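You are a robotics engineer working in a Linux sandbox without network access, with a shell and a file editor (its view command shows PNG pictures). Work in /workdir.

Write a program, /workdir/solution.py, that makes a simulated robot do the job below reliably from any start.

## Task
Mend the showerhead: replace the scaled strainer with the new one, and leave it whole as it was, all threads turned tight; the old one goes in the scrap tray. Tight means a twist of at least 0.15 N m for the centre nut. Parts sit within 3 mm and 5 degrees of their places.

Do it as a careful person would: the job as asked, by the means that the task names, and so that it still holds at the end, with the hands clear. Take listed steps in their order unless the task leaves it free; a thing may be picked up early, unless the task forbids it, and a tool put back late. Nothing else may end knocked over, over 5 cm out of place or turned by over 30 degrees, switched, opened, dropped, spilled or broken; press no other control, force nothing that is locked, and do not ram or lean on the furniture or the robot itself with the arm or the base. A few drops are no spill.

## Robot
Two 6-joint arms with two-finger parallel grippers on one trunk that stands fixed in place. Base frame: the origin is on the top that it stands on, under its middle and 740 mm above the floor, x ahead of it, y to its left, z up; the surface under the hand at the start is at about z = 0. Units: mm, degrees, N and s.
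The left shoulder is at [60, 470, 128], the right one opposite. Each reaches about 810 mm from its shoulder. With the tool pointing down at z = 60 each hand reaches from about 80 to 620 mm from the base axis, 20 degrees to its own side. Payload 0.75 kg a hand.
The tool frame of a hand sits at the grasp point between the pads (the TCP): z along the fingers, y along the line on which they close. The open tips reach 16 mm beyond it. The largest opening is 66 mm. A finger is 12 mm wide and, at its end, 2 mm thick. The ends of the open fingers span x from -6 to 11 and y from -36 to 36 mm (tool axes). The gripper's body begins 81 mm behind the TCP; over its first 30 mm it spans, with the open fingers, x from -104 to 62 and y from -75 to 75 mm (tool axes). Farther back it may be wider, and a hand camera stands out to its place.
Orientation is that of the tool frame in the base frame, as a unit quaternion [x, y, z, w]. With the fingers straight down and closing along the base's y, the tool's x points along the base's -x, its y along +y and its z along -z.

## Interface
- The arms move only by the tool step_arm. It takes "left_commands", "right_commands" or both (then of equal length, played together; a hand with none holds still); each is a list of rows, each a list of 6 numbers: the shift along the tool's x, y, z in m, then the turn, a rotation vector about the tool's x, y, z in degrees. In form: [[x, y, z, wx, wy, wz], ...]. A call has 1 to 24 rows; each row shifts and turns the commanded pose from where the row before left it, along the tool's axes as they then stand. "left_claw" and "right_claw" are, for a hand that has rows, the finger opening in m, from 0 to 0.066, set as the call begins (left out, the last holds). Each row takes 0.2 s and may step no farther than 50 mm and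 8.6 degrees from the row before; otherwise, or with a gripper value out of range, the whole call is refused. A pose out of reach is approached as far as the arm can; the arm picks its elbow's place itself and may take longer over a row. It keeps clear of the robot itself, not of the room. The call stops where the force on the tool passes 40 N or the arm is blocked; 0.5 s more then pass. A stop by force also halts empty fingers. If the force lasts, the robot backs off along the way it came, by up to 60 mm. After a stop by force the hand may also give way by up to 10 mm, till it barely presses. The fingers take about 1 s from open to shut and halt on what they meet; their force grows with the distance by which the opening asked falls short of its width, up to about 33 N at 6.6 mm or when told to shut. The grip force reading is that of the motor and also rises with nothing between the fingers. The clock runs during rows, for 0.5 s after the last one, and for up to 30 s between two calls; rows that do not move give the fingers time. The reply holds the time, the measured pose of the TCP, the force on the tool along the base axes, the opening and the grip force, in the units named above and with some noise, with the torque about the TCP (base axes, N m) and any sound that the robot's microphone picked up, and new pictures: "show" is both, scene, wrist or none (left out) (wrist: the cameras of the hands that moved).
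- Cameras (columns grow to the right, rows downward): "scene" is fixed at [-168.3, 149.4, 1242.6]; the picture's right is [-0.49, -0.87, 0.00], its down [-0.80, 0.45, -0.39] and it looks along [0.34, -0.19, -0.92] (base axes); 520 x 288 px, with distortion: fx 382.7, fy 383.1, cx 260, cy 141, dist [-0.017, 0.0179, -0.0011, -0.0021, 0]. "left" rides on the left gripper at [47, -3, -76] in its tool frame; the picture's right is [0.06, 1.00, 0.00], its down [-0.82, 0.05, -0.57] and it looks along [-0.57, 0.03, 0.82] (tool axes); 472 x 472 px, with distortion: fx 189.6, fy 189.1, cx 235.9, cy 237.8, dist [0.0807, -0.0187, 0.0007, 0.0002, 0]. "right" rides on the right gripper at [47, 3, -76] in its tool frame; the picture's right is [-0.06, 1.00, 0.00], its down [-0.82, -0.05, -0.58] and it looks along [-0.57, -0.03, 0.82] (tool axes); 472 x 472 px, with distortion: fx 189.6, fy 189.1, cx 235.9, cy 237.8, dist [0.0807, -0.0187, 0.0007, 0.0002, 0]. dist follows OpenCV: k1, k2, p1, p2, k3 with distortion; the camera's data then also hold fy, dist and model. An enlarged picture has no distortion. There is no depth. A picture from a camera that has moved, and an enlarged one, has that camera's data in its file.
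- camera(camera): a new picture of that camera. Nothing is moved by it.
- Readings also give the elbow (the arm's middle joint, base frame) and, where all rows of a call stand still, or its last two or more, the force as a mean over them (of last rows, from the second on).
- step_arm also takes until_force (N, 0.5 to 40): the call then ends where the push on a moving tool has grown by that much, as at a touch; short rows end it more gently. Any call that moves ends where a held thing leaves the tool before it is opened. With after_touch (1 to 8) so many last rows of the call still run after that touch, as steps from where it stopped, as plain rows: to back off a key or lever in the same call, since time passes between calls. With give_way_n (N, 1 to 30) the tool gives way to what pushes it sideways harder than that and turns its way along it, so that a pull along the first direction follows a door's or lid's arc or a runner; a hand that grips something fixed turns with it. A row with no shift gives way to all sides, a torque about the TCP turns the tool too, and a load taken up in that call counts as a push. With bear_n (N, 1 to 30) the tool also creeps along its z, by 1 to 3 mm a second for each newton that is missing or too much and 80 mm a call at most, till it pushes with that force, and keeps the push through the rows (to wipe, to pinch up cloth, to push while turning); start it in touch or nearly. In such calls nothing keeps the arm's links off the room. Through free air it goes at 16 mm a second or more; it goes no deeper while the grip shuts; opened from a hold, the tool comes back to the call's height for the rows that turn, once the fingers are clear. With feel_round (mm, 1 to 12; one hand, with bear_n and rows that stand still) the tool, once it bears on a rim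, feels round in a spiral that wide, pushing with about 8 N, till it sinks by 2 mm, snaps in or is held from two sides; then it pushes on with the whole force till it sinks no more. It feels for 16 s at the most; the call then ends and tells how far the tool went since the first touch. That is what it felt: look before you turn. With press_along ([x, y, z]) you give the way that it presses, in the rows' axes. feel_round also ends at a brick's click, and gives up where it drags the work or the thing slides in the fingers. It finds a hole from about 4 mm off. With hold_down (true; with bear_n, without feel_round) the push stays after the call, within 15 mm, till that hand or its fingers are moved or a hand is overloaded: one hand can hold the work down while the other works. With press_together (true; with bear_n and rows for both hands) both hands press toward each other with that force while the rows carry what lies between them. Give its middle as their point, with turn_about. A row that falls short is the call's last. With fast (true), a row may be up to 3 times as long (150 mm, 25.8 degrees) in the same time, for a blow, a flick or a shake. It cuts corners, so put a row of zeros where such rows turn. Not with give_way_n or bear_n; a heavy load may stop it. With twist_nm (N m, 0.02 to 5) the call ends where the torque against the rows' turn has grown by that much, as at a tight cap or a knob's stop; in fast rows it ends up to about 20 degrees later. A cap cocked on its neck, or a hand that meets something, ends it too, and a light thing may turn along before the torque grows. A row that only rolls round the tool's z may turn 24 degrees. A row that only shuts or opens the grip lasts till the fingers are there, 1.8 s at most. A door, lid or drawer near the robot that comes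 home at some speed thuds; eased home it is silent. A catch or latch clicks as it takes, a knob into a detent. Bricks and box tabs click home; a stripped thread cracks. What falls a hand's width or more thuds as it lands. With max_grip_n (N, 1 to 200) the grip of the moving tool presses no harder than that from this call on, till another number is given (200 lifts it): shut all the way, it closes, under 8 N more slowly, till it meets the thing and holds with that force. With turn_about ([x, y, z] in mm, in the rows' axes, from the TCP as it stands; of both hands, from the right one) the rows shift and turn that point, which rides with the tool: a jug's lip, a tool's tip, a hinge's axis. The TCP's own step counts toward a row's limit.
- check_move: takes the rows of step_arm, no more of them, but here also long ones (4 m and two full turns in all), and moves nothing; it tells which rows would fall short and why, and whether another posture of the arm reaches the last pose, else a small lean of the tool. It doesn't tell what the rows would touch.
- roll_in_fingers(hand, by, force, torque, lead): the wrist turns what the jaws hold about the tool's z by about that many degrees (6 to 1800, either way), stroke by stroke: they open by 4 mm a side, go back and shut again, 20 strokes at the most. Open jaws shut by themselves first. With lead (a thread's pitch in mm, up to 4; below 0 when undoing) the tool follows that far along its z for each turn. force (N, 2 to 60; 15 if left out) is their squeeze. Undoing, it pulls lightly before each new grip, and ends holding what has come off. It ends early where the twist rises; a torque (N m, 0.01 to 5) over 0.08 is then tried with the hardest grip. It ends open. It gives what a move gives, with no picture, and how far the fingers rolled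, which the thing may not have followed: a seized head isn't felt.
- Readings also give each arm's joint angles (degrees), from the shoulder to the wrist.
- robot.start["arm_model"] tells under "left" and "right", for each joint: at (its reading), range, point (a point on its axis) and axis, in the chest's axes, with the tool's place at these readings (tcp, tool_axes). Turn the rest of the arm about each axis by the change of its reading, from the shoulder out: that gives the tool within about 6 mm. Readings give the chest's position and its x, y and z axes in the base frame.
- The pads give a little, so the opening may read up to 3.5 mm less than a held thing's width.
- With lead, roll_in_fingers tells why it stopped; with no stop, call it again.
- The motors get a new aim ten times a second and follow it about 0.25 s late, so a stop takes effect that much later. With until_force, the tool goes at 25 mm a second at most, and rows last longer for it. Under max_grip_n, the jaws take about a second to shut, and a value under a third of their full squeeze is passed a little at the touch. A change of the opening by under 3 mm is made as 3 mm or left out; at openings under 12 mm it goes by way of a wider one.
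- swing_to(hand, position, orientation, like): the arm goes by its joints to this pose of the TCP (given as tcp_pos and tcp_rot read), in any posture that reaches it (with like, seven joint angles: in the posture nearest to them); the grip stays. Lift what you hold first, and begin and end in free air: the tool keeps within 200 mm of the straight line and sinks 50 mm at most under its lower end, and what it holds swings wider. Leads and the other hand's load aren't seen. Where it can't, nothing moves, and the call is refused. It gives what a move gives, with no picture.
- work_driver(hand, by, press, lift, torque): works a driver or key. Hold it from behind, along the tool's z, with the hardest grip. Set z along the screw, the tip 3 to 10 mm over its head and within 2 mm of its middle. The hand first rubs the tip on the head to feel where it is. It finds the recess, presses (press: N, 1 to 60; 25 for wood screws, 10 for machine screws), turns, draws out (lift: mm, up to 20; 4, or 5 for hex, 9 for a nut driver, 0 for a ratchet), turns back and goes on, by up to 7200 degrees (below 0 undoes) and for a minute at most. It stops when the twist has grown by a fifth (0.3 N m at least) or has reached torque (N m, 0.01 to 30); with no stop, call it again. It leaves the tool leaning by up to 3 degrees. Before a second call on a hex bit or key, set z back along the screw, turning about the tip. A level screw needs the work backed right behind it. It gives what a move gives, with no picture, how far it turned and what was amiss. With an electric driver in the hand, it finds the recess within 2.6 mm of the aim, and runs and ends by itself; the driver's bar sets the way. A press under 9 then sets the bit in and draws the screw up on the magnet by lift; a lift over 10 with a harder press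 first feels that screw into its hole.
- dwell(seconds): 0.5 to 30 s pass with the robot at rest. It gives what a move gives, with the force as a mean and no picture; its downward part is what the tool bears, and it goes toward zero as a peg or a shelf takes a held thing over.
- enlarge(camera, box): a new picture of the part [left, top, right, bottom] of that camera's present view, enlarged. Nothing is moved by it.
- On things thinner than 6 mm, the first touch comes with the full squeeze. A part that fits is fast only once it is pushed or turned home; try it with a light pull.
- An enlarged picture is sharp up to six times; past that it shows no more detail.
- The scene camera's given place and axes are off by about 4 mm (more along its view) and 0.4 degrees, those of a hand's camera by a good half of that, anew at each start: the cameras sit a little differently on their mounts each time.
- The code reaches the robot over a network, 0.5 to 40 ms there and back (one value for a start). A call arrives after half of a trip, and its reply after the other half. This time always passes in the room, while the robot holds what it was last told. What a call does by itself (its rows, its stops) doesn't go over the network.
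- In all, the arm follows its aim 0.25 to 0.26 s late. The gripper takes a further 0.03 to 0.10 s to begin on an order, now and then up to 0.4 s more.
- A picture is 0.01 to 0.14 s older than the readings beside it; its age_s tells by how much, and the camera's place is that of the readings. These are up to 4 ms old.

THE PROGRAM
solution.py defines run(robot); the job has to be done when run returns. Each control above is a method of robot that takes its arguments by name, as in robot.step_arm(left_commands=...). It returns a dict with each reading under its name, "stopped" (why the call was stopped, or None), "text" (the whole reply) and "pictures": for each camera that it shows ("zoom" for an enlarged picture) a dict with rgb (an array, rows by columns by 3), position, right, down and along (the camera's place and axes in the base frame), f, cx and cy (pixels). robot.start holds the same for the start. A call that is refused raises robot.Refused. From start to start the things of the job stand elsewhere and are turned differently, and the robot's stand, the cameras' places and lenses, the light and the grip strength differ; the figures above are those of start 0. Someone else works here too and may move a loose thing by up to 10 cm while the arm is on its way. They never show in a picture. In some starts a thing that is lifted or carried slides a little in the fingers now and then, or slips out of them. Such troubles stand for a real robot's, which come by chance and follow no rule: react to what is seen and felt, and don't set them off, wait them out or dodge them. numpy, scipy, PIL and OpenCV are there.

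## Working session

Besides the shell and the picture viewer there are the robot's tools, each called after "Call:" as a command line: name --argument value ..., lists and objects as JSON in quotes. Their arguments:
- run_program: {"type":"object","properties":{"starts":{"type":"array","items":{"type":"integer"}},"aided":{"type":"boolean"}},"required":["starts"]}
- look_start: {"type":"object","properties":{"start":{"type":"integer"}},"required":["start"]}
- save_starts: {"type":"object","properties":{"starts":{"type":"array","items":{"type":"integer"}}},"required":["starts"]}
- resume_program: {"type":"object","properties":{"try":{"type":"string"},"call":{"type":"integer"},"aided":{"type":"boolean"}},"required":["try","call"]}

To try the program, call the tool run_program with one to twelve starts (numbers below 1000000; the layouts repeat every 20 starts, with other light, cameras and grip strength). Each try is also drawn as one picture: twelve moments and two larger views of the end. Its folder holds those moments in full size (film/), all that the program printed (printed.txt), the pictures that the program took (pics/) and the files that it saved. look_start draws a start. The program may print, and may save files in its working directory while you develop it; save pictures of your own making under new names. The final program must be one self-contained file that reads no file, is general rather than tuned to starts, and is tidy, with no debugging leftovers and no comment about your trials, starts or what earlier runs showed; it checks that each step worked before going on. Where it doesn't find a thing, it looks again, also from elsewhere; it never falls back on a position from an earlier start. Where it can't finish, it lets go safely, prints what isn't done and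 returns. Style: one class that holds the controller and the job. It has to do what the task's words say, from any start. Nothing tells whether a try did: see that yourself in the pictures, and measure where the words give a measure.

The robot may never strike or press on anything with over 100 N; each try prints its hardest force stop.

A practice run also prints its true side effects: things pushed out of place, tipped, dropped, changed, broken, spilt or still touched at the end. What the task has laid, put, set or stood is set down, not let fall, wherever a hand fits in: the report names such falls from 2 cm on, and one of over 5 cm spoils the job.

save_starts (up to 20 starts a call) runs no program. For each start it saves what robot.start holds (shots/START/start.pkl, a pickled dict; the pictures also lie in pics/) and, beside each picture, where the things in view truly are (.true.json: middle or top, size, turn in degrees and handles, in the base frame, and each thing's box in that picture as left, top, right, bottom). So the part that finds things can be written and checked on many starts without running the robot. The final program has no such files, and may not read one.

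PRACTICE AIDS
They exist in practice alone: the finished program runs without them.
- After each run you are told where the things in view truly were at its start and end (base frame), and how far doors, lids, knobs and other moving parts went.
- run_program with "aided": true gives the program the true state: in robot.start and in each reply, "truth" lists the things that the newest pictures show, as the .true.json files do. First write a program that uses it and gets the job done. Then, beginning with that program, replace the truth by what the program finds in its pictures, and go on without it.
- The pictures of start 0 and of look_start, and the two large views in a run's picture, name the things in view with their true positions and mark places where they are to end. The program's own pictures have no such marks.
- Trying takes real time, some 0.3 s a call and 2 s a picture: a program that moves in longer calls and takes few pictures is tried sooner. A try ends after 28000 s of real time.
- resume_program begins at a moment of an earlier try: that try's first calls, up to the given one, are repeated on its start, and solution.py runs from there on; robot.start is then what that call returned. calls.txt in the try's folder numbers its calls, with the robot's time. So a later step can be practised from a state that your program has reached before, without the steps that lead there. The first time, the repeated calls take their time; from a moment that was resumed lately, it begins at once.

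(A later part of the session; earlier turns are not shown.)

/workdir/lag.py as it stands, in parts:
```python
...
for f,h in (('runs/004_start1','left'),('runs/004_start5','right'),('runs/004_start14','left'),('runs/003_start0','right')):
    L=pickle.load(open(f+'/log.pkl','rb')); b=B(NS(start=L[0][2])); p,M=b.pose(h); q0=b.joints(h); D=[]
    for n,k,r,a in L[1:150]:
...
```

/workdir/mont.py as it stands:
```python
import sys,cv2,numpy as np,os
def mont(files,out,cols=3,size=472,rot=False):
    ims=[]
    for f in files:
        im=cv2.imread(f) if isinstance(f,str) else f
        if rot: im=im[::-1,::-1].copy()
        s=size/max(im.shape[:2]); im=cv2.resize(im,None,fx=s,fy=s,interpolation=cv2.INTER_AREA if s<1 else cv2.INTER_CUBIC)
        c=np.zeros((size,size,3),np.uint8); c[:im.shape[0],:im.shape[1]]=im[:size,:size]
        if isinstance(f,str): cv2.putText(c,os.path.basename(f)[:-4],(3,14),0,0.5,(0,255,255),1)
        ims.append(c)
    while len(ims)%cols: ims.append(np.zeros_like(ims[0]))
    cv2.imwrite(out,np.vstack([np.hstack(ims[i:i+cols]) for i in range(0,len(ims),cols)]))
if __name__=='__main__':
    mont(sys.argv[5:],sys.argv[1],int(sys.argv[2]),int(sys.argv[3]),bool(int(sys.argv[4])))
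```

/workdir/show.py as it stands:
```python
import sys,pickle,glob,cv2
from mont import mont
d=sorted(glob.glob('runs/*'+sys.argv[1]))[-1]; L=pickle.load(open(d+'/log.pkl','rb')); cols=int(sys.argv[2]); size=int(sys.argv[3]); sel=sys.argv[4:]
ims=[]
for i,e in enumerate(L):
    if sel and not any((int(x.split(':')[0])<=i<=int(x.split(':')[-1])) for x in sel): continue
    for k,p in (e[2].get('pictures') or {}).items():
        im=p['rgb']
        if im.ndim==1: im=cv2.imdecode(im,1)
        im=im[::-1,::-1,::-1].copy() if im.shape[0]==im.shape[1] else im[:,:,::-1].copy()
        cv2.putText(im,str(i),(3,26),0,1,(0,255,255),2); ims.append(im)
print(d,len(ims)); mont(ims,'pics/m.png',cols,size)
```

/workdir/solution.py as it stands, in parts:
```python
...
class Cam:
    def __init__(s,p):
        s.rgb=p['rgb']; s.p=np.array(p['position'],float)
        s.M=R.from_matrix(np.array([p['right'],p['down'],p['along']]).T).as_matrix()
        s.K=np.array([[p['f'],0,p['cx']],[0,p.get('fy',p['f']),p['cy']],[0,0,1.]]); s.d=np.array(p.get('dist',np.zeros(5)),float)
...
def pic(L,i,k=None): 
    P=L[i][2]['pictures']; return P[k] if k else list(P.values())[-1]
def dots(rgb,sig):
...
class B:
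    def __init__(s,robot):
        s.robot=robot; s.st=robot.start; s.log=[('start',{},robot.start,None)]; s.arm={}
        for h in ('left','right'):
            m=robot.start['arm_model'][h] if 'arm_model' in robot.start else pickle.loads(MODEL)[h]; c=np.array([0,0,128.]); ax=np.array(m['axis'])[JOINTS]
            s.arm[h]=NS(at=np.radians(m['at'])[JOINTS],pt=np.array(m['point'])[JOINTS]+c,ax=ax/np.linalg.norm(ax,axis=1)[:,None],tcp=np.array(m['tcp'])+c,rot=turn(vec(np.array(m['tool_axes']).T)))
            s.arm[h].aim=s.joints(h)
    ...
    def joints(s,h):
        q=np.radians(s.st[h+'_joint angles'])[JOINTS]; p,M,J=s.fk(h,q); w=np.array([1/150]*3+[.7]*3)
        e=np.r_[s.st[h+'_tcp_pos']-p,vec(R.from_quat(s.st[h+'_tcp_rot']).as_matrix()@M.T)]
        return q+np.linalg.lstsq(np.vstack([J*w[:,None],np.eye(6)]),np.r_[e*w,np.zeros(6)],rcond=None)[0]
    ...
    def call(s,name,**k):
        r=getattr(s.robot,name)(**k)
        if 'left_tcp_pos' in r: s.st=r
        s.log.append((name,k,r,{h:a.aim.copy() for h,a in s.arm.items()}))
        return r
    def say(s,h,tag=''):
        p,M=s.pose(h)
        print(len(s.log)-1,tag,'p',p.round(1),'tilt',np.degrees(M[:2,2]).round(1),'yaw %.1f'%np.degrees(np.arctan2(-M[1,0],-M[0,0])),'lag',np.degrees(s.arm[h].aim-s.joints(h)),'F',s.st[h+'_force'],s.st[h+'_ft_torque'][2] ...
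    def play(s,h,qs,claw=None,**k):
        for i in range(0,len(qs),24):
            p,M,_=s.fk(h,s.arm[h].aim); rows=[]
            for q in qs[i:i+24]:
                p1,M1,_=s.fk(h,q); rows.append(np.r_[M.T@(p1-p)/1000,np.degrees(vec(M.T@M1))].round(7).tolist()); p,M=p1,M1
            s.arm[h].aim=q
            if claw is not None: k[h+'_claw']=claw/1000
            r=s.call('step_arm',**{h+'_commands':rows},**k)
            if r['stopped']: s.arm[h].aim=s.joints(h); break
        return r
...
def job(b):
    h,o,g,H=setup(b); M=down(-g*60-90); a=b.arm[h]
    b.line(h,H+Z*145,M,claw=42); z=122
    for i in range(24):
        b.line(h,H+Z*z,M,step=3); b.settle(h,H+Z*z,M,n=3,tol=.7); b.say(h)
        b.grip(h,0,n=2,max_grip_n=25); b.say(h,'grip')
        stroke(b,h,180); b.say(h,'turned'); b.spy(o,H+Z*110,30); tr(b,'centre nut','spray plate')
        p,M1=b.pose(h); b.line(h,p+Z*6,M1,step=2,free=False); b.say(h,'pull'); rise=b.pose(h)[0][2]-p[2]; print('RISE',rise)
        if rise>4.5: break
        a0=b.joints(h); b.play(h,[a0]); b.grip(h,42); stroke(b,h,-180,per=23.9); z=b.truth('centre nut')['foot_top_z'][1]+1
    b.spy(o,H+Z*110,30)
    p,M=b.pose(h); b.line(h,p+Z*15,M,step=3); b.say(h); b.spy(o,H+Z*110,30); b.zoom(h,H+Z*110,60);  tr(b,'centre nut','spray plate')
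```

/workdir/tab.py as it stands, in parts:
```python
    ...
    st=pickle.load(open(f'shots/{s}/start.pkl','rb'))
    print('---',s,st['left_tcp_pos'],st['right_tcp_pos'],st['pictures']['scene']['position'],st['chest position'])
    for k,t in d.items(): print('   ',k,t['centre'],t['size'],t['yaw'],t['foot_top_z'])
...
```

```bash
cd /workdir; cat > p_head.py <<'E'
"""Mend a showerhead: take it apart, swap the strainer, and put it together again."""
from types import SimpleNamespace

import cv2
import numpy as np
from scipy import ndimage
from scipy.optimize import least_squares
from scipy.spatial import cKDTree
from scipy.spatial.transform import Rotation

UP = np.array([0.0, 0.0, 1.0])
FLAT = np.array([1.0, 1.0, 0.0])
JOINTS = [0, 1, 3, 4, 5, 6]
PLAY = np.radians([0.2, 1.05, 0.4, 0.2, 0.2, 0.22])


def turn(degrees):
    """The rotation matrix of a rotation vector."""
    return Rotation.from_rotvec(degrees, degrees=True).as_matrix()


def turn_of(matrix):
    """The rotation vector of a rotation matrix, in degrees."""
    return Rotation.from_matrix(matrix).as_rotvec(degrees=True)


def norm(vectors):
    return np.linalg.norm(vectors, axis=-1)


def wrap(angle, period=360.0):
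    return (angle + period / 2) % period - period / 2


def level(point, z):
    return np.array([point[0], point[1], z], float)


def pointing_down(yaw, lean=0.0):
    """Tool axes with the fingers down and the camera facing along the heading yaw."""
    return turn(UP * yaw) @ turn([0, -lean, 0]) @ np.diag([-1.0, 1.0, -1.0])


def heading(axes):
    return np.degrees(np.arctan2(-axes[0, 1], axes[1, 1]))


def ring(radius, count):
    angles = 2 * np.pi * np.arange(count) / count
    return radius * np.c_[np.sin(angles), -np.cos(angles), np.zeros(count)]


class ShowerheadMender:
    """The controller of both arms, their eyes, and the job."""

    def __init__(self, robot):
        self.robot = robot
        self.state = robot.start
        self.left, self.right = self.make_arm("left", 1), self.make_arm("right", -1)

E
cat > p_motion.py <<'E'
    # ------------------------------------------------------------------ kinematics

    def make_arm(self, name, side):
        model = self.state["arm_model"][name]
        chest = np.array(self.state["chest position"])
        axes = np.array(model["axis"])[JOINTS]
        arm = SimpleNamespace(
            name=name, side=side, home=np.radians(model["at"])[JOINTS],
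            points=np.array(model["point"])[JOINTS] + chest, axes=axes / norm(axes)[:, None],
            limits=np.radians(model["range"])[JOINTS], tcp=np.array(model["tcp"]) + chest,
            tool=turn(turn_of(np.array(model["tool_axes"]).T)),
            offsets=np.zeros(6), mount=np.zeros(6), play=PLAY.copy(), sightings=[])
        self.forget_aim(arm)
        arm.lens = self.in_tool(arm, self.make_view(self.state["pictures"][name]))
        return arm

    @staticmethod
    def forward(arm, joints):
        """Tool position, tool axes and Jacobian at these joint angles."""
        axes, shift, lines, points = np.eye(3), np.zeros(3), [], []
        turns = turn(arm.axes * np.degrees(joints - arm.home)[:, None])
        for axis, point, joint_turn in zip(arm.axes, arm.points, turns):
            lines.append(axes @ axis)
            points.append(axes @ point + shift)
            shift = shift + axes @ (point - joint_turn @ point)
            axes = axes @ joint_turn
        tcp, lines = axes @ arm.tcp + shift, np.array(lines)
        return tcp, axes @ arm.tool, np.vstack([np.cross(lines, tcp - np.array(points)).T, lines.T])

    def inverse(self, arm, position, axes, seed):
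        """The joint readings that truly put the tool at this pose; None if out of reach."""
        joints = np.array(seed, float)
        for _ in range(40):
            tcp, tool, jacobian = self.forward(arm, joints + arm.offsets)
            error = np.r_[position - tcp, np.radians(turn_of(axes @ tool.T))]
            if np.abs(error).max() < 1e-3:
                joints[5] = wrap(joints[5], 2 * np.pi)
                room = np.minimum(joints - arm.limits[:, 0], arm.limits[:, 1] - joints)
                return joints if np.all(room > np.radians([3, 3, 10, 3, 3, 3])) else None
            step = np.linalg.lstsq(jacobian, error, rcond=None)[0]
            joints += step * min(1.0, 0.3 / np.abs(step).max())
        return None

    def joints(self, arm):
        """The joint readings, refined by the tool's pose reading."""
        joints = np.radians(self.state[arm.name + "_joint angles"])[JOINTS]
        tcp, tool, jacobian = self.forward(arm, joints)
        axes = Rotation.from_quat(self.state[arm.name + "_tcp_rot"]).as_matrix()
        error = np.r_[self.state[arm.name + "_tcp_pos"] - tcp, np.radians(turn_of(axes @ tool.T))]
        weights = np.repeat([1 / 150, 0.7], 3)
        system = np.vstack([jacobian * weights[:, None], np.eye(6)])
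        return joints + np.linalg.lstsq(system, np.r_[error * weights, np.zeros(6)], rcond=None)[0]

    def pose(self, arm):
        """Where the tool truly is, as far as the calibration tells."""
        return self.forward(arm, self.joints(arm) + arm.offsets)[:2]

    def gap(self, arm):
        return self.state[arm.name + "_finger_gap"]

    @staticmethod
    def bearing(arm, point):
        """The heading from the shoulder to a point: the middle of the wrist's range there."""
        way = point - arm.points[0]
        return np.degrees(np.arctan2(way[1], way[0]))

    # ------------------------------------------------------------------ motion

    def call(self, control, **arguments):
        reply = getattr(self.robot, control)(**arguments)
        if "left_tcp_pos" in reply:
            self.state = reply
        return reply

    def forget_aim(self, arm):
        arm.aim = self.joints(arm)
        arm.doubt = [np.diag([play, 0.15 * play]) ** 2 for play in PLAY]

    def learn_play(self, arm, ways):
        """Refine each joint's command and dead band from how far it trailed in free air."""
        trail = arm.aim - self.joints(arm)
        for i in np.nonzero(ways)[0]:
            row = np.array([1.0, ways[i]])
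            doubt = arm.doubt[i] + np.diag(np.radians([0.02, 0.005]) ** 2)
            gain = doubt @ row / (row @ doubt @ row + np.radians(0.18) ** 2)
            surprise = np.clip(trail[i] - ways[i] * arm.play[i], -1.5 * PLAY[i], 1.5 * PLAY[i])
            arm.aim[i] -= gain[0] * surprise
            arm.play[i] += gain[1] * surprise
            arm.doubt[i] = doubt - np.outer(gain, row @ doubt)

    def drive(self, arm, path, claw=None, **options):
        """Lead the command through these joint angles. False if the call was stopped."""
        if claw is not None:
            options[arm.name + "_claw"] = claw / 1000
        for first in range(0, len(path), 24):
            tcp, tool, _ = self.forward(arm, arm.aim)
            rows = []
            for joints in path[first:first + 24]:
                next_tcp, next_tool, _ = self.forward(arm, joints)
                rows.append(np.r_[tool.T @ (next_tcp - tcp) / 1000, turn_of(tool.T @ next_tool)])
                tcp, tool, arm.aim = next_tcp, next_tool, joints.copy()
            options[arm.name + "_commands"] = np.round(rows, 7).tolist()
            reply = self.call("step_arm", **options)
            if reply["stopped"] or "out of reach" in reply["text"]:
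                self.forget_aim(arm)
                return False
        return True

    def plan(self, arm, position, axes, step):
        """Joint angles along the straight way to a pose; None if it is out of reach."""
        tcp, tool = self.pose(arm)
        middle = self.bearing(arm, tcp)
        start = middle + wrap(heading(tool) - middle)
        middle = self.bearing(arm, position)
        spin = middle + wrap(heading(axes) - middle) - start
        tilt = turn_of(turn(-UP * spin) @ axes @ tool.T)
        count = int(max(norm(position - tcp) / step, (abs(spin) + norm(tilt)) / 6.5, 1)) + 1
        path = [self.joints(arm)]
        for share in np.arange(1, count + 1) / count:
            path.append(self.inverse(arm, tcp + share * (position - tcp),
                                     turn(UP * spin * share) @ turn(tilt * share) @ tool, path[-1]))
            if path[-1] is None:
                return None
        return path

    def follow(self, arm, path, free=True, **options):
        """Follow a joint path, leading each moving joint by its dead band."""
        lead, commands = np.zeros(6), []
        for before, after in zip(path, path[1:]):
            lead = np.clip(lead + np.degrees(after - before) / 0.04, -1, 1)
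            if not commands:
                commands.append(before + 0.7 * lead * arm.play)
            commands.append(after + lead * arm.play)
        done = self.drive(arm, commands + commands[-1:], **options)
        if done and free:
            last = np.degrees(path[-1] - path[max(len(path) - 4, 0)])
            self.learn_play(arm, np.where((last * lead > 0.15) & (abs(last) < 2.5), np.sign(lead), 0))
        return done

    def move(self, arm, position, axes=None, step=22.0, **options):
        path = self.plan(arm, position, self.pose(arm)[1] if axes is None else axes, step)
        if path is None:
            raise RuntimeError(f"the {arm.name} hand cannot reach {np.round(position)}")
        return self.follow(arm, path, **options)

    def nudge(self, arm, shift, **options):
        """A small shift by waist, shoulder and wrist alone; the other joints stay put."""
        joints = self.joints(arm)
        jacobian = self.forward(arm, joints + arm.offsets)[2]
        change = np.zeros(6)
        change[[0, 1, 4]] = np.linalg.solve(jacobian[:3, [0, 1, 4]], shift)
        change[np.abs(change) * norm(jacobian[:3].T) < [0.2, 0.4, 0, 0, 0.2, 0]] = 0
        shares = np.linspace(0, 1, int(norm(shift) / 1.5) + 2)
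        return self.follow(arm, [joints + share * change for share in shares], **options)

    def settle(self, arm, position, axes, across=0.6, height=0.9, tries=8):
        """Work the tool up to a pose in free air, as closely as asked."""
        for _ in range(tries):
            tcp, tool = self.pose(arm)
            error = position - tcp
            if norm(error[:2]) > 2.5 or abs(error[2]) > 5 or norm(turn_of(axes @ tool.T)) > 1.1:
                self.move(arm, position, axes, step=3.0)
            elif norm(error[:2]) > across or abs(error[2]) > height:
                self.nudge(arm, error * [0.8, 0.8, 0.9 * (abs(error[2]) > 0.6 * height)])
            else:
                return True
        return False

    def jaws(self, arm, opening, force=None):
        """Set the fingers while the arm neither pushes nor pulls."""
        options = {} if force is None else {"max_grip_n": force}
        self.drive(arm, [self.joints(arm)])
        self.drive(arm, [arm.aim] * 2, claw=opening, **options)

    def twist(self, arm, degrees, rise=0.0, pace=20.0, **options):
        """Roll the wrist, anticlockwise from above, while the command rises by so much."""
        count = int(np.ceil(abs(degrees) / pace))
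        change = np.zeros(6)
        change[1] = rise / self.forward(arm, arm.aim)[2][2, 1]
        start = arm.aim + change
        change = np.radians([0, 0, 0, 0, 0, arm.side * degrees])
        return self.drive(arm, [start + change * i / count for i in range(count + 1)], **options)

    # ------------------------------------------------------------------ cameras

    @staticmethod
    def make_view(picture):
        axes = np.array([picture["right"], picture["down"], picture["along"]]).T
        return SimpleNamespace(
            rgb=picture["rgb"], position=np.array(picture["position"], float), axes=turn(turn_of(axes)),
            focal=np.array([picture["f"], picture.get("fy", picture["f"])]),
            centre=np.array([picture["cx"], picture["cy"]]),
            dist=np.array(picture.get("dist", np.zeros(5)), float))

    @staticmethod
    def placed(view, position, axes):
        return SimpleNamespace(**{**vars(view), "position": position, "axes": axes})

    def in_tool(self, arm, view):
        """A hand camera's view, from the frame of the readings into the tool's."""
        tcp, tool, _ = self.forward(arm, self.joints(arm))
        return self.placed(view, tool.T @ (view.position - tcp), tool.T @ view.axes)

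    def in_room(self, arm, view):
        """A hand camera's view, from the tool's frame into the calibrated base frame."""
        tcp, tool = self.pose(arm)
        return self.placed(view, tcp + tool @ (view.position + arm.mount[:3]),
                           tool @ turn(arm.mount[3:]) @ view.axes)

    @staticmethod
    def project(view, points):
        local = (points - view.position) @ view.axes
        depth = np.maximum(local[..., 2], 1.0)
        x, y = local[..., 0] / depth, local[..., 1] / depth
        k1, k2, p1, p2, _ = view.dist
        square = np.minimum(x * x + y * y, 3.5)
        gain = 1 + k1 * square + k2 * square ** 2
        return view.centre + view.focal * np.stack([
            x * gain + 2 * p1 * x * y + p2 * (square + 2 * x * x),
            y * gain + 2 * p2 * x * y + p1 * (square + 2 * y * y)], -1)

    @staticmethod
    def on_plane(view, pixels, z):
        """Where the rays through these pixels meet the level z."""
        plain = (np.reshape(pixels, (-1, 1, 2)) - view.centre) / view.focal
        plain = cv2.undistortPoints(plain, np.eye(3), view.dist).reshape(-1, 2)
        rays = np.c_[plain, np.ones(len(plain))] @ view.axes.T
        return view.position + rays * ((z - view.position[2]) / np.minimum(rays[:, 2], -1e-6))[:, None]

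    def look(self, arm, point, radius):
        """An enlarged picture, by this hand's camera, of a ball round the point."""
        lens = self.in_room(arm, arm.lens)
        size = lens.rgb.shape[0]
        rim = ring(radius, 16)
        pixels = self.project(lens, point + np.vstack([rim + UP * radius / 3, rim - UP * radius / 3]))
        low, high = np.clip([pixels.min(0), pixels.max(0)], 0, size)
        width = int(np.clip((high - low).max(), size / 6, size - 2))
        corner = np.clip((low + high - width) / 2, 0, size - width).astype(int)
        reply = self.call("enlarge", camera=arm.name, box=np.r_[corner, corner + width].tolist())
        return self.in_room(arm, self.in_tool(arm, self.make_view(reply["pictures"]["zoom"])))

E
cat > p_vis0.py <<'E'
    @staticmethod
    def dark_spots(rgb, size):
        """The middles of the round dark spots of about this size, in pixels."""
        grey = np.log(rgb.astype(np.float32).mean(2) + 10)
        blob = cv2.GaussianBlur(grey, (0, 0), 2 * size) - cv2.GaussianBlur(grey, (0, 0), size)
        peaks = (blob == ndimage.maximum_filter(blob, int(3 * size) | 1)) & (blob > 0.05)
        y, x = np.array(np.nonzero(peaks[2:-2, 2:-2])) + 2
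        xx = blob[y, x + 1] + blob[y, x - 1] - 2 * blob[y, x]
        yy = blob[y + 1, x] + blob[y - 1, x] - 2 * blob[y, x]
        xy = (blob[y + 1, x + 1] + blob[y - 1, x - 1] - blob[y + 1, x - 1] - blob[y - 1, x + 1]) / 4
        dx, dy = (blob[y, x + 1] - blob[y, x - 1]) / 2, (blob[y + 1, x] - blob[y - 1, x]) / 2
        det = np.maximum(xx * yy - xy * xy, 1e-12)
        spots = np.c_[x - (yy * dx - xy * dy) / det, y - (xx * dy - xy * dx) / det]
        return spots[det > 0.17 * (xx + yy) ** 2]

    def fit_pattern(self, view, pattern, guess, reach):
        """The pose of a level face with this pattern of holes, within reach of the guess."""
        scale = view.focal[0] / norm(guess - view.position)
        spots = self.dark_spots(view.rgb, max(0.9, 0.9 * scale))
        if len(spots) < 12:
            return None
        flat = (self.on_plane(view, spots, guess[2]) - guess)[:, :2]
        near = norm(flat) < 50 + 1.4 * reach
        spots, flat = spots[near], flat[near]
        if len(spots) < 12:
            return None
        edges, best = np.arange(-reach, reach + 0.1, 0.5), (0, None, None)
        for size in (0.94, 0.97, 1.0, 1.03, 1.06):
            for yaw in range(-30, 30, 2):
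                model = size * (pattern @ turn(UP * yaw).T)[:, :2]
                shifts = (flat[:, None] - model).reshape(-1, 2)
                votes = cv2.GaussianBlur(np.histogram2d(*shifts.T, bins=[edges, edges])[0], (0, 0), 1.6)
                if votes.max() > best[0]:
                    shift = edges[list(np.unravel_index(votes.argmax(), votes.shape))] + 0.25
                    best = (votes.max(), model + shift, np.r_[shift, 0, 0, 0, yaw])
        if best[1] is None:
            return None

        def drawn(pose):
            return self.project(view, guess + pose[:3] + pattern @ turn(pose[3:]).T)

        misses, partners = cKDTree(flat).query(best[1])
        matched, pose = misses < 2, best[2]
        for limit in (1.5, 0.8, 0.5):
            if matched.sum() < 10:
                return None
            pose = least_squares(lambda p: (drawn(p) - spots[partners])[matched].ravel(), pose,
                                 loss="cauchy", f_scale=0.5).x
            misses, partners = cKDTree(spots).query(drawn(pose))
            matched = misses < limit * scale
        if matched.sum() < 0.3 * len(pattern) or np.median(misses[matched]) > 0.2 * scale:
            return None
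        return SimpleNamespace(centre=guess + pose[:3], axes=turn(pose[3:]), share=matched.mean())

    def calibrate(self, arm, head, poses):
        seen = []
        for position, axes in poses:
            self.move(arm, position, axes)
            view = self.look(arm, head, 70)
            face = self.fit_pattern(view, PLATE_HOLES, head, 25)
            if face:
                seen.append((self.joints(arm), view.axes.T @ (face.centre - view.position), view.axes.T @ face.axes))

        def misfit(x):
            errors = []
            for joints, centre, axes in seen:
                tcp, tool, _ = self.forward(arm, joints + np.radians(x[:6]))
                lens = tool @ turn(x[9:12]) @ arm.lens.axes
                errors.append((tcp + tool @ (arm.lens.position + x[6:9]) + lens @ centre - head - x[12:15]) / 0.25)
                face = lens @ axes
                errors.append(np.r_[np.degrees(face[:2, 2]), wrap(heading(face) - x[15], 60)] / 0.06)
            return np.r_[np.ravel(errors), x / [.4, .3, .3, 2, 2, 2, 3, 3, 4, .3, .3, .3, 30, 30, .3, 100]]

        x = least_squares(misfit, np.zeros(16)).x
        print('cal',x,len(seen))
        arm.offsets, arm.mount = np.radians(x[:6]), x[6:12]
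        return head + x[12:15]
PLATE_HOLES = np.vstack([ring(19, 12), ring(27, 18), ring(35, 24), ring(43, 30)])
E
cat > dev.py <<'E'

import pickle, contextlib, traceback, base64
np.set_printoptions(suppress=True,precision=2,linewidth=200)
STATE=None
class Dev(ShowerheadMender):
    def __init__(s,robot):
        s.log=[]
        if STATE:
            s.__dict__.update(pickle.loads(base64.b64decode(STATE))); s.robot=robot; s.state=robot.start
            for a in (s.left,s.right): a.lens.rgb=np.zeros((472,472,3),np.uint8)
        else: super().__init__(robot)
        s.note('start',{},robot.start)
    def note(s,n,k,r):
        r=dict(r); r['pictures']={c:{**p,'rgb':cv2.imencode('.jpg',p['rgb'],[1,97,cv2.IMWRITE_JPEG_SAMPLING_FACTOR,cv2.IMWRITE_JPEG_SAMPLING_FACTOR_444])[1]} for c,p in (r.get('pictures') or {}).items()}
        keep=[a.lens.rgb for a in (s.left,s.right)]
        s.left.lens.rgb=s.right.lens.rgb=None
        s.log.append((n,k,r,pickle.dumps({k:v for k,v in s.__dict__.items() if k not in('log','robot','state')})))
        s.left.lens.rgb,s.right.lens.rgb=keep
    def call(s,n,**k):
        r=super().call(n,**k); s.note(n,k,r)
        x={k:v for k,v in r.items() if not k.startswith(('left_','right_','chest')) and 'allow' not in k and k not in('truth','text','time','pictures') and v}
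        if x: print('  #',len(s.log)-1,x)
        return r
    def say(s,a,tag=''):
        p,M=s.pose(a); h=a.name
        print(len(s.log)-1,tag,'p',p.round(1),'tilt',np.degrees(M[:2,2]).round(1),'yaw %.1f'%heading(M),'lag',np.degrees(a.aim-s.joints(a)).round(1),'F',s.state[h+'_force'],s.state[h+'_ft_torque'][2],'gap',s.gap(a))
    def truth(s,name):
        for _,_,r,_ in s.log[::-1]:
            for t in r.get('truth') or []:
                if t['name']==name and 'centre' in t: return t
    def tr(s,*names):
        for _,_,r,_ in s.log[::-1]:
            if r.get('truth'):
                for t in r['truth']:
                    if 'centre' in t and (any(n in t['name'] for n in names) or not names): print('    ',t['name'],t['centre'],t['size'],t['yaw'],t['tilt'],t['foot_top_z'])
                return
def run(robot):
    b=Dev(robot)
    with open('out.txt','w') as f, contextlib.redirect_stdout(f):
        try: job(b)
        except Exception: traceback.print_exc(file=f)
        finally: pickle.dump(b.log,open('log.pkl','wb'))
E
cat > mk.py <<'E'
import sys,pickle,base64,glob
# mk.py job.py [rundir call]
s=''.join(open(f).read() for f in open('parts.txt').read().split())+open('dev.py').read()+open(sys.argv[1]).read()
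if len(sys.argv)>2:
    L=pickle.load(open(sorted(glob.glob('runs/'+sys.argv[2]+'*'))[-1]+'/log.pkl','rb')); s=s.replace('STATE=None','STATE=%r'%base64.b64encode(L[int(sys.argv[3])][3]))
open('solution.py','w').write(s)
E
echo p_head.py p_motion.py p_vis0.py > parts.txt
cat > j1.py <<'E'
def job(b):
    H=level(b.truth('spray plate')['centre'],93); a,o=(b.left,b.right) if H[1]>0 else (b.right,b.left); g=a.side; b.a=a;b.o=o
    b.move(o,H+[0,-g*300,140],pointing_down(g*90)); b.move(o,H+[0,-g*270,40],pointing_down(g*90,35))
    y0=b.bearing(a,H)
    H=b.H=b.calibrate(a,H,[(H+d,pointing_down(y)) for d,y in (((-60,g*140,70),-g*70),((0,g*15,110),y0),((0,0,55),y0+100),((0,0,55),y0),((0,0,55),y0-100))])
    M=pointing_down(y0-120); z=122
    b.move(a,level(H,145),M,claw=42)
    for i in range(24):
        b.settle(a,level(H,z),M,across=1.5)
        f=b.fit_pattern(b.look(a,H,52),PLATE_HOLES,H,8); H=b.H=level(f.centre,93); print(i,'plate',f.centre,turn_of(f.axes),f.share)
        n=len(b.log); b.settle(a,level(H,z),M); b.say(a,'settled %d'%(len(b.log)-n))
        b.jaws(a,0,25)
        b.twist(a,240,rise=4); b.say(a,'turned'); z+=2/3
        if z>126:
            b.look(o,level(H,112),25); b.tr('nut','plate')
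            p,M1=b.pose(a); b.nudge(a,UP*3.5,free=False); b.say(a,'pull'); rise=b.pose(a)[0][2]-p[2]; print('RISE',rise)
            if rise>2.2: break
        b.jaws(a,42); b.twist(a,-240,pace=23.9)
    b.look(o,level(H,112),25)
    p,M=b.pose(a); b.move(a,p+UP*10,M,step=3); b.say(a); b.look(o,level(H,112),25); b.tr('nut','plate'); b.look(a,H,60)
E
python3 mk.py j1.py
```

```text
(no output)
```

Call:
run_program --starts '[0]' --aided true

```text
start 0: the program ran to its end; ended at 184 s after 134 calls; force stops 0; side effects: wj rose nut is still touched; picture: runs/009_start0/film.png
truly, at the start (base frame, mm): new strainer middle [292.0, 85.0, 18.0], turned 152.0 degrees; spray plate middle [265.0, -40.0, 97.0], turned -90.0 degrees; centre nut middle [265.0, -40.0, 112.0], turned -90.0 degrees; scrap tray top [345.0, -240.0, 15.0], turned -90.0 degrees; scrap tray middle [345.0, -240.0, 24.0], turned -90.0 degrees; showerhead middle [265.0, -40.0, 63.0], turned -90.0 degrees; showerhead leaflet middle [539.0, -29.0, 133.0], turned -90.0 degrees; showerhead work board middle [275.0, -40.0, 6.0], turned -90.0 degrees
truly, at the end (base frame, mm): new strainer middle [292.0, 85.0, 18.0], turned 152.0 degrees; spray plate middle [265.0, -40.0, 97.0], turned -90.0 degrees; centre nut middle [266.0, -39.0, 132.0], turned 27.0 degrees; showerhead middle [265.0, -40.0, 63.0], turned -90.0 degrees; showerhead work board middle [275.0, -40.0, 6.0], turned -90.0 degrees; scrap tray middle [345.0, -240.0, 24.0], turned -90.0 degrees; showerhead leaflet middle [539.0, -29.0, 133.0], turned -90.0 degrees
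```

```bash
cd /workdir; cat runs/009*/out.txt | head -90; python3 show.py _start0 5 290 100:999
```

```text
cal [-0.01 -0.06 -0.2   0.67  1.86  1.94 -1.02  1.16  0.29 -0.04 -0.19  0.03 -6.78  1.26 -0.    0.13] 5
0 plate [258.54 -38.69  93.21] [-0.14 -0.04  0.19] 0.7023809523809523
15 settled 0 p [259.1 -38.9 121.4] tilt [-0.3 -0.3] yaw -55.7 lag [-0.   0.6  0.7  0.1 -0.5 -0.1] F [-0.1, 0.4, 3.5] -0.04 gap 42.0
18 turned p [258.1 -38.6 122. ] tilt [-0.4 -0.2] yaw -176.4 lag [-0.1 -0.5  0.1 -0.  -0.1 -0.7] F [5.2, 10.9, 6.0] -0.05 gap 24.5
1 plate [258.33 -38.49  93.34] [-0.14 -0.1   0.19] 0.7023809523809523
23 settled 0 p [258.5 -38.9 122. ] tilt [ 0.1 -0.5] yaw -56.2 lag [ 0.1 -1.   0.1  0.2 -0.3 -0.2] F [2.6, 5.3, -1.5] -0.03 gap 42.3
26 turned p [258.2 -38.7 122.1] tilt [ 0.  -0.3] yaw -176.7 lag [-0.  -0.4 -0.1  0.   0.1 -0.6] F [2.1, 5.3, 0.9] -0.07 gap 24.1
2 plate [258.49 -38.41  93.37] [-0.17 -0.07  0.2 ] 0.6904761904761905
39 settled 1 p [258.1 -38.6 123.6] tilt [ 0.2 -0.3] yaw -55.5 lag [ 0.1 -1.2  0.4  0.1 -0.5 -0.1] F [0.3, -1.9, -5.7] 0.03 gap 42.2
42 turned p [257.6 -38.7 124. ] tilt [ 0.3 -0.4] yaw -176.5 lag [-0.1 -0.4 -0.   0.1 -0.1 -1. ] F [2.2, 4.4, 2.4] -0.04 gap 24.5
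3 plate [258.45 -38.8   93.49] [-0.13 -0.06 -0.1 ] 0.6785714285714286
54 settled 8 p [259.3 -38.4 124.2] tilt [0.3 0.2] yaw -55.6 lag [ 0.3 -1.1  0.2  0.  -0.2 -0. ] F [5.5, 11.5, -0.5] -0.01 gap 42.3
57 turned p [259.4 -38.6 125.9] tilt [0.3 0.2] yaw -176.2 lag [-0.  -0.4  0.3  0.1 -0.4 -0.7] F [-0.4, 0.0, -2.4] -0.03 gap 24.5
4 plate [258.58 -38.7   93.25] [-0.15 -0.06  0.21] 0.6785714285714286
62 settled 0 p [258.3 -38.5 125.6] tilt [ 0.5 -0.1] yaw -55.9 lag [ 0.1  1.2 -0.1 -0.   0.3 -0.3] F [2.0, 1.4, 3.4] -0.03 gap 42.3
65 turned p [256.6 -38.9 124.8] tilt [ 0.2 -0.2] yaw -176.5 lag [-0.1 -0.4 -0.2 -0.1 -0.  -0.7] F [-2.8, -3.0, -2.2] -0.04 gap 24.1
5 plate [258.45 -38.38  93.2 ] [-0.06 -0.07  0.09] 0.6904761904761905
74 settled 5 p [258.1 -38.2 125.6] tilt [ 0.6 -0. ] yaw -56.3 lag [ 0.1 -0.   0.1 -0.  -0.3 -0. ] F [-3.1, -8.2, -3.4] 0.03 gap 42.2
77 turned p [260.7 -38.5 126.7] tilt [0.9 0.2] yaw -177.1 lag [ 0.2 -0.4  0.1  0.2  0.2 -0.6] F [1.9, 2.7, -8.6] -0.05 gap 24.3
     spray plate [265.0, -40.0, 97.0] [96.0, 93.0, 14.0] -90.0 0 [90.0, 104.0]
     centre nut [265.0, -40.0, 116.0] [27.0, 27.0, 17.0] -153.0 0 [108.0, 125.0]
79 pull p [260.8 -38.6 126.7] tilt [0.9 0.2] yaw -177.2 lag [ 0.  -1.4 -0.   0.   0.  -0.1] F [-1.5, -2.4, -14.5] -0.01 gap 24.3
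RISE -0.02552037253474282
6 plate [258.45 -38.69  93.17] [-0.12 -0.01  0.15] 0.6785714285714286
88 settled 4 p [258.1 -38.7 125.9] tilt [-0.2 -0.5] yaw -55.5 lag [ 0.1  1.  -0.   0.  -0.  -0. ] F [-3.7, -12.6, -2.1] -0.02 gap 42.3
91 turned p [259.4 -38.4 127.4] tilt [ 0.1 -0.3] yaw -176.0 lag [ 0.  -0.4  0.1  0.3  0.1 -0.5] F [2.8, 5.3, 0.8] -0.04 gap 24.3
     spray plate [265.0, -40.0, 97.0] [96.0, 93.0, 14.0] -90.0 0 [90.0, 104.0]
     centre nut [265.0, -40.0, 117.0] [27.0, 27.0, 17.0] 73.0 0 [108.0, 125.0]
93 pull p [259.4 -38.4 127.4] tilt [ 0.1 -0.3] yaw -175.9 lag [-0.  -1.4 -0.   0.   0.   0.1] F [0.8, 4.1, -1.0] 0.01 gap 24.3
RISE 0.012354161700983468
7 plate [258.48 -38.8   93.2 ] [-0.13 -0.1   0.17] 0.6785714285714286
98 settled 0 p [258.5 -38.2 127.5] tilt [ 0.2 -0.4] yaw -55.3 lag [ 0.2  1.1  0.   0.   0.3 -0.3] F [-0.9, -5.0, 0.7] -0.07 gap 42.3
101 turned p [260.3 -38.6 129.8] tilt [ 0.4 -0.1] yaw -176.4 lag [ 0.2 -0.3  0.1  0.2  0.1 -1. ] F [2.8, 4.8, 1.1] -0.04 gap 24.8
     spray plate [265.0, -40.0, 97.0] [96.0, 93.0, 14.0] -90.0 0 [90.0, 104.0]
     centre nut [265.0, -40.0, 117.0] [27.0, 27.0, 17.0] -58.0 0 [109.0, 126.0]
103 pull p [260.4 -38.6 129.9] tilt [ 0.5 -0.1] yaw -176.3 lag [-0.  -1.4  0.   0.   0.   0.1] F [4.2, 7.2, -5.7] 0.01 gap 24.8
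RISE 0.10146319064966747
8 plate [258.51 -38.64  93.38] [-0.15 -0.08  0.18] 0.7023809523809523
113 settled 0 p [258.6 -39.1 126.6] tilt [0.2 0.3] yaw -56.1 lag [ 0.1 -1.1 -0.   0.3  0.  -0.3] F [3.0, 4.8, -3.7] 0.05 gap 41.8
116 turned p [258.5 -38.8 126.5] tilt [0.1 0.5] yaw -177.1 lag [ 0.  -0.4 -0.1 -0.1  0.2 -0.9] F [0.4, 1.9, -4.4] -0.04 gap 24.3
     spray plate [265.0, -40.0, 97.0] [96.0, 93.0, 14.0] -90.0 0 [90.0, 104.0]
     centre nut [265.0, -40.0, 118.0] [27.0, 27.0, 17.0] 160.0 0 [110.0, 127.0]
118 pull p [258.5 -38.8 126.5] tilt [0.2 0.5] yaw -177.0 lag [-0.  -1.5 -0.   0.1  0.  -0. ] F [1.6, 3.6, -9.0] 0.05 gap 24.3
RISE 0.009092263730366312
9 plate [258.56 -38.95  93.11] [-0.1  -0.09  0.28] 0.7142857142857143
125 settled 2 p [258.9 -38.7 128. ] tilt [0.2 0.1] yaw -55.9 lag [-0.1  1.   0.  -0.   0.3  0. ] F [-4.0, -7.2, 0.5] -0.05 gap 42.3
128 turned p [259.4 -38.3 130.3] tilt [0.3 0.3] yaw -176.8 lag [ 0.  -0.4  0.4  0.1 -0.3 -0.9] F [4.3, 10.1, 5.5] -0.02 gap 24.7
     spray plate [265.0, -40.0, 97.0] [96.0, 93.0, 14.0] -90.0 0 [90.0, 104.0]
     centre nut [265.0, -40.0, 118.0] [27.0, 27.0, 17.0] 28.0 0 [110.0, 127.0]
130 pull p [259.3 -38.4 133.2] tilt [0.4 0.6] yaw -176.8 lag [ 0.  -1.1 -0.1 -0.   0.   0. ] F [5.9, 14.9, -0.3] -0.01 gap 24.7
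RISE 2.96388381167381
132  p [260.2 -37.7 143.7] tilt [0.3 0.5] yaw -176.8 lag [ 0.1 -1.3  0.  -0.  -0.1  0. ] F [-0.5, 0.6, -6.6] -0.06 gap 24.7
     spray plate [265.0, -40.0, 97.0] [96.0, 93.0, 14.0] -90.0 0 [90.0, 104.0]
     centre nut [266.0, -39.0, 132.0] [27.0, 27.0, 17.0] 27.0 0 [123.0, 140.0]
runs/009_start0 8
```

```bash
cd /workdir
cat > j2.py <<'E'
def job(b):
    a,o,H=b.a,b.o,b.H; g=a.side; y0=b.bearing(a,H); M=pointing_down(y0)
    def park(d,z,op=45):
        P=H+d; b.move(a,level(b.pose(a)[0],165)); b.move(a,level(P,165),M); b.move(a,level(P,z+15),M); b.move(a,level(P,z-3),M,step=3,free=False); b.say(a,'down'); b.jaws(a,op); b.look(a,level(P,15),60); b.move(a,level(P,z+20),M,step=4); b.move(a,level(P,z+50),M); b.look(a,level(P,15),60); b.tr(); b.move(a,level(P,165),M)
    park([-105,0,0],30)
    for z,d in ((111,[-70,g*130,0]),):
        T=H-M[:,0]*3
        b.move(a,level(T,155),M,claw=42); b.look(a,H,60); b.look(o,H,60)
        b.settle(a,level(T,z+8),M,across=1.5,height=2); b.settle(a,level(T,z),M); b.say(a); b.look(o,level(H,105),25)
        b.jaws(a,0,20); b.say(a,'grip'); b.look(a,H,60)
        b.move(a,b.pose(a)[0]+UP*30,M,step=2,free=False); b.say(a,'lift'); b.look(a,H+UP*30,60); b.look(o,H+UP*10,60); b.tr('plate')
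        park(d,z-79)
    b.move(a,level(H,155),M,claw=50); b.look(a,H,60); b.look(o,H,60); b.tr()
    b.move(a,level(H,155),pointing_down(0),claw=66); b.look(o,level(H,230),150)
    b.move(a,level(H,155),pointing_down(90),claw=66); b.look(o,level(H,230),150)
    b.move(a,level(H,155),M,claw=42)
E
python3 mk.py j2.py 009 134
```

```text
(no output)
```

Call:
resume_program --try "009_start0" --call 134 --aided true

```text
start 0: the program ran to its end; ended at 247 s after 47 calls; force stops 0; side effects: none; picture: runs/010_start0/film.png
truly, at the start (base frame, mm): new strainer middle [292.0, 85.0, 18.0], turned 152.0 degrees; spray plate middle [265.0, -40.0, 97.0], turned -90.0 degrees; centre nut middle [265.0, -40.0, 112.0], turned -90.0 degrees; scrap tray top [345.0, -240.0, 15.0], turned -90.0 degrees; scrap tray middle [345.0, -240.0, 24.0], turned -90.0 degrees; showerhead middle [265.0, -40.0, 63.0], turned -90.0 degrees; showerhead leaflet middle [539.0, -29.0, 133.0], turned -90.0 degrees; showerhead work board middle [275.0, -40.0, 6.0], turned -90.0 degrees
truly, at the end (base frame, mm): new strainer middle [292.0, 85.0, 18.0], turned 152.0 degrees; water spreader middle [266.0, -40.0, 84.0], turned -90.0 degrees; spray plate middle [195.0, -171.0, 18.0], turned -92.0 degrees; centre nut middle [162.0, -41.0, 20.0], turned -91.0 degrees; showerhead middle [265.0, -40.0, 63.0], turned -90.0 degrees; showerhead work board middle [275.0, -40.0, 6.0], turned -90.0 degrees; scrap tray middle [345.0, -240.0, 24.0], turned -90.0 degrees; showerhead leaflet middle [539.0, -29.0, 133.0], turned -90.0 degrees
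```

```bash
cd /workdir; cat runs/010*/out.txt | grep -v "leaflet\|board\|tray"; tail -1 runs/010*/calls.txt; python3 show.py _start0 5 300 1:999
```

```text
4 down p [154.5 -40.   31.1] tilt [ 0.2 -0. ] yaw 65.4 lag [-0.   1.6  0.4  0.4 -0.7 -0.1] F [-1.3, -0.6, 12.9] 0.03 gap 24.7
     new strainer [292.0, 85.0, 18.0] [40.0, 38.0, 14.0] 152.0 0 [11.0, 25.0]
     spray plate [265.0, -40.0, 97.0] [96.0, 93.0, 14.0] -90.0 0 [90.0, 104.0]
     centre nut [162.0, -41.0, 20.0] [27.0, 27.0, 17.0] -91.0 0 [11.0, 28.0]
     showerhead [265.0, -40.0, 63.0] [124.0, 124.0, 104.0] -90.0 0 [11.0, 115.0]
21  p [260.  -36.  111.3] tilt [0.1 0.1] yaw 65.2 lag [-0.   1.1  0.  -0.  -0.  -0. ] F [-4.1, -9.9, -1.0] 0.03 gap 41.7
24 grip p [259.8 -36.4 111.6] tilt [-0.1  0. ] yaw 65.2 lag [ 0.  -0.   0.1 -0.1 -0.2  0.1] F [0.5, 3.0, 1.1] -0.04 gap 21.6
26 lift p [260.1 -36.4 141.4] tilt [-0.2 -0.2] yaw 65.4 lag [ 0.2 -1.3 -0.1 -0.3 -0.2  0.2] F [1.3, 1.6, -6.5] 0.0 gap 21.6
     spray plate [266.0, -39.0, 127.0] [96.0, 93.0, 14.0] -92.0 0 [119.0, 134.0]
32 down p [ 189.8 -167.3   32.2] tilt [0.1 0.4] yaw 65.2 lag [ 0.3  1.4  0.7 -0.3 -0.4  0.3] F [0.9, 0.2, 15.1] -0.03 gap 21.6
     new strainer [292.0, 85.0, 18.0] [40.0, 38.0, 14.0] 152.0 0 [11.0, 25.0]
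     spray plate [195.0, -171.0, 18.0] [96.0, 93.0, 14.0] -92.0 0 [11.0, 25.0]
     centre nut [162.0, -41.0, 20.0] [27.0, 27.0, 17.0] -91.0 0 [11.0, 28.0]
     showerhead [265.0, -40.0, 63.0] [124.0, 124.0, 104.0] -90.0 0 [11.0, 115.0]
     new strainer [292.0, 85.0, 18.0] [40.0, 38.0, 14.0] 152.0 0 [11.0, 25.0]
     water spreader [266.0, -40.0, 84.0] [80.0, 78.0, 13.0] -90.0 0 [77.0, 90.0]
     spray plate [195.0, -171.0, 18.0] [96.0, 93.0, 14.0] -92.0 0 [11.0, 25.0]
     centre nut [162.0, -41.0, 20.0] [27.0, 27.0, 17.0] -91.0 0 [11.0, 28.0]
     showerhead [265.0, -40.0, 63.0] [124.0, 124.0, 104.0] -90.0 0 [11.0, 115.0]
181 246.9 s step_arm
runs/010_start0 14
```

View /workdir/pics/m.png

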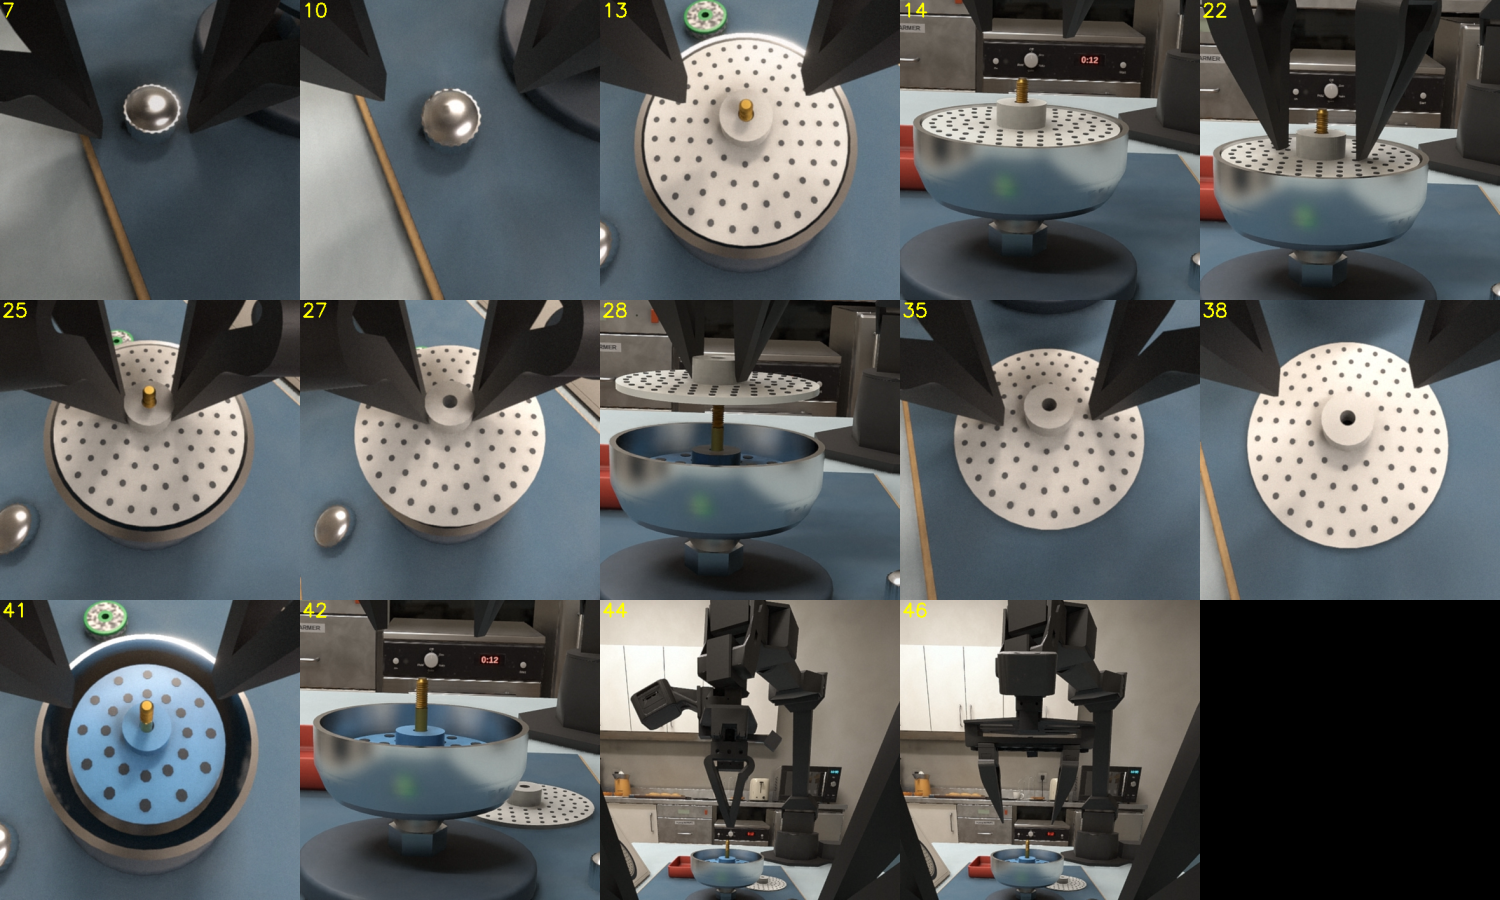

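```bash
cd /workdir
cat > j3.py <<'E'
def job(b):
    a,o,H=b.a,b.o,b.H; g=a.side; y0=b.bearing(a,H); M=pointing_down(y0)
    def park(d,z,op=45):
        P=H+d; b.move(a,level(b.pose(a)[0],165)); b.move(a,level(P,165),M); b.move(a,level(P,z+15),M); b.move(a,level(P,z-3),M,step=3,free=False); b.say(a,'down'); b.jaws(a,op); b.move(a,level(P,z+20),M,step=4); b.move(a,level(P,z+50),M); b.look(a,level(P,15),60); b.tr('strainer','spreader'); b.move(a,level(P,165),M)
    for z,d,op,lift,zz in ((97.5,[-70,g*235,0],42,44,97.5-66),(82,[80,-200,0],54,58,82-48)):
        T=H-M[:,0]*3
        b.move(a,level(T,145),M,claw=op); b.look(a,H,60); b.tr('strainer','spreader')
        b.settle(a,level(T,z+10),M,across=1.5,height=2); b.settle(a,level(T,z),M); b.say(a); b.look(a,level(H,80),55)
        b.jaws(a,0,15); b.say(a,'grip')
        b.move(a,b.pose(a)[0]+UP*lift,M,step=2,free=False); b.say(a,'lift'); b.look(a,H+UP*20,60); b.look(o,H+UP*10,60); b.tr('strainer','spreader')
        park(d,zz,op)
    b.move(a,level(H,150),M,claw=60); b.look(a,H,60); b.look(a,level(H,112),12); b.look(o,level(H,105),12); b.tr()
    S=level(b.truth('new strainer')['centre'],25)
    b.move(o,b.pose(o)[0]+UP*120); b.move(o,np.array([230,400,250.]),pointing_down(0))
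    b.move(a,level(H+[0,50,0],160),M); b.look(a,S,30)
    b.call('enlarge',camera='scene',box=[150,90,350,240])
E
python3 mk.py j3.py 010 47
```

```text
(no output)
```

Call:
resume_program --try "010_start0" --call 181 --aided true

```text
start 0: the program ran to its end; ended at 329 s after 54 calls; force stops 0; side effects: none; picture: runs/011_start0/film.png
truly, at the start (base frame, mm): new strainer middle [292.0, 85.0, 18.0], turned 152.0 degrees; spray plate middle [265.0, -40.0, 97.0], turned -90.0 degrees; centre nut middle [265.0, -40.0, 112.0], turned -90.0 degrees; scrap tray top [345.0, -240.0, 15.0], turned -90.0 degrees; scrap tray middle [345.0, -240.0, 24.0], turned -90.0 degrees; showerhead middle [265.0, -40.0, 63.0], turned -90.0 degrees; showerhead leaflet middle [539.0, -29.0, 133.0], turned -90.0 degrees; showerhead work board middle [275.0, -40.0, 6.0], turned -90.0 degrees
truly, at the end (base frame, mm): new strainer middle [292.0, 85.0, 18.0], turned 152.0 degrees; water spreader middle [194.0, -276.0, 18.0], turned -93.0 degrees; spray plate middle [195.0, -171.0, 18.0], turned -92.0 degrees; centre nut middle [162.0, -41.0, 20.0], turned -91.0 degrees; showerhead middle [265.0, -40.0, 63.0], turned -90.0 degrees; showerhead work board middle [275.0, -40.0, 6.0], turned -90.0 degrees; showerhead leaflet middle [539.0, -29.0, 133.0], turned -90.0 degrees; scrap tray middle [345.0, -240.0, 24.0], turned -90.0 degrees
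```

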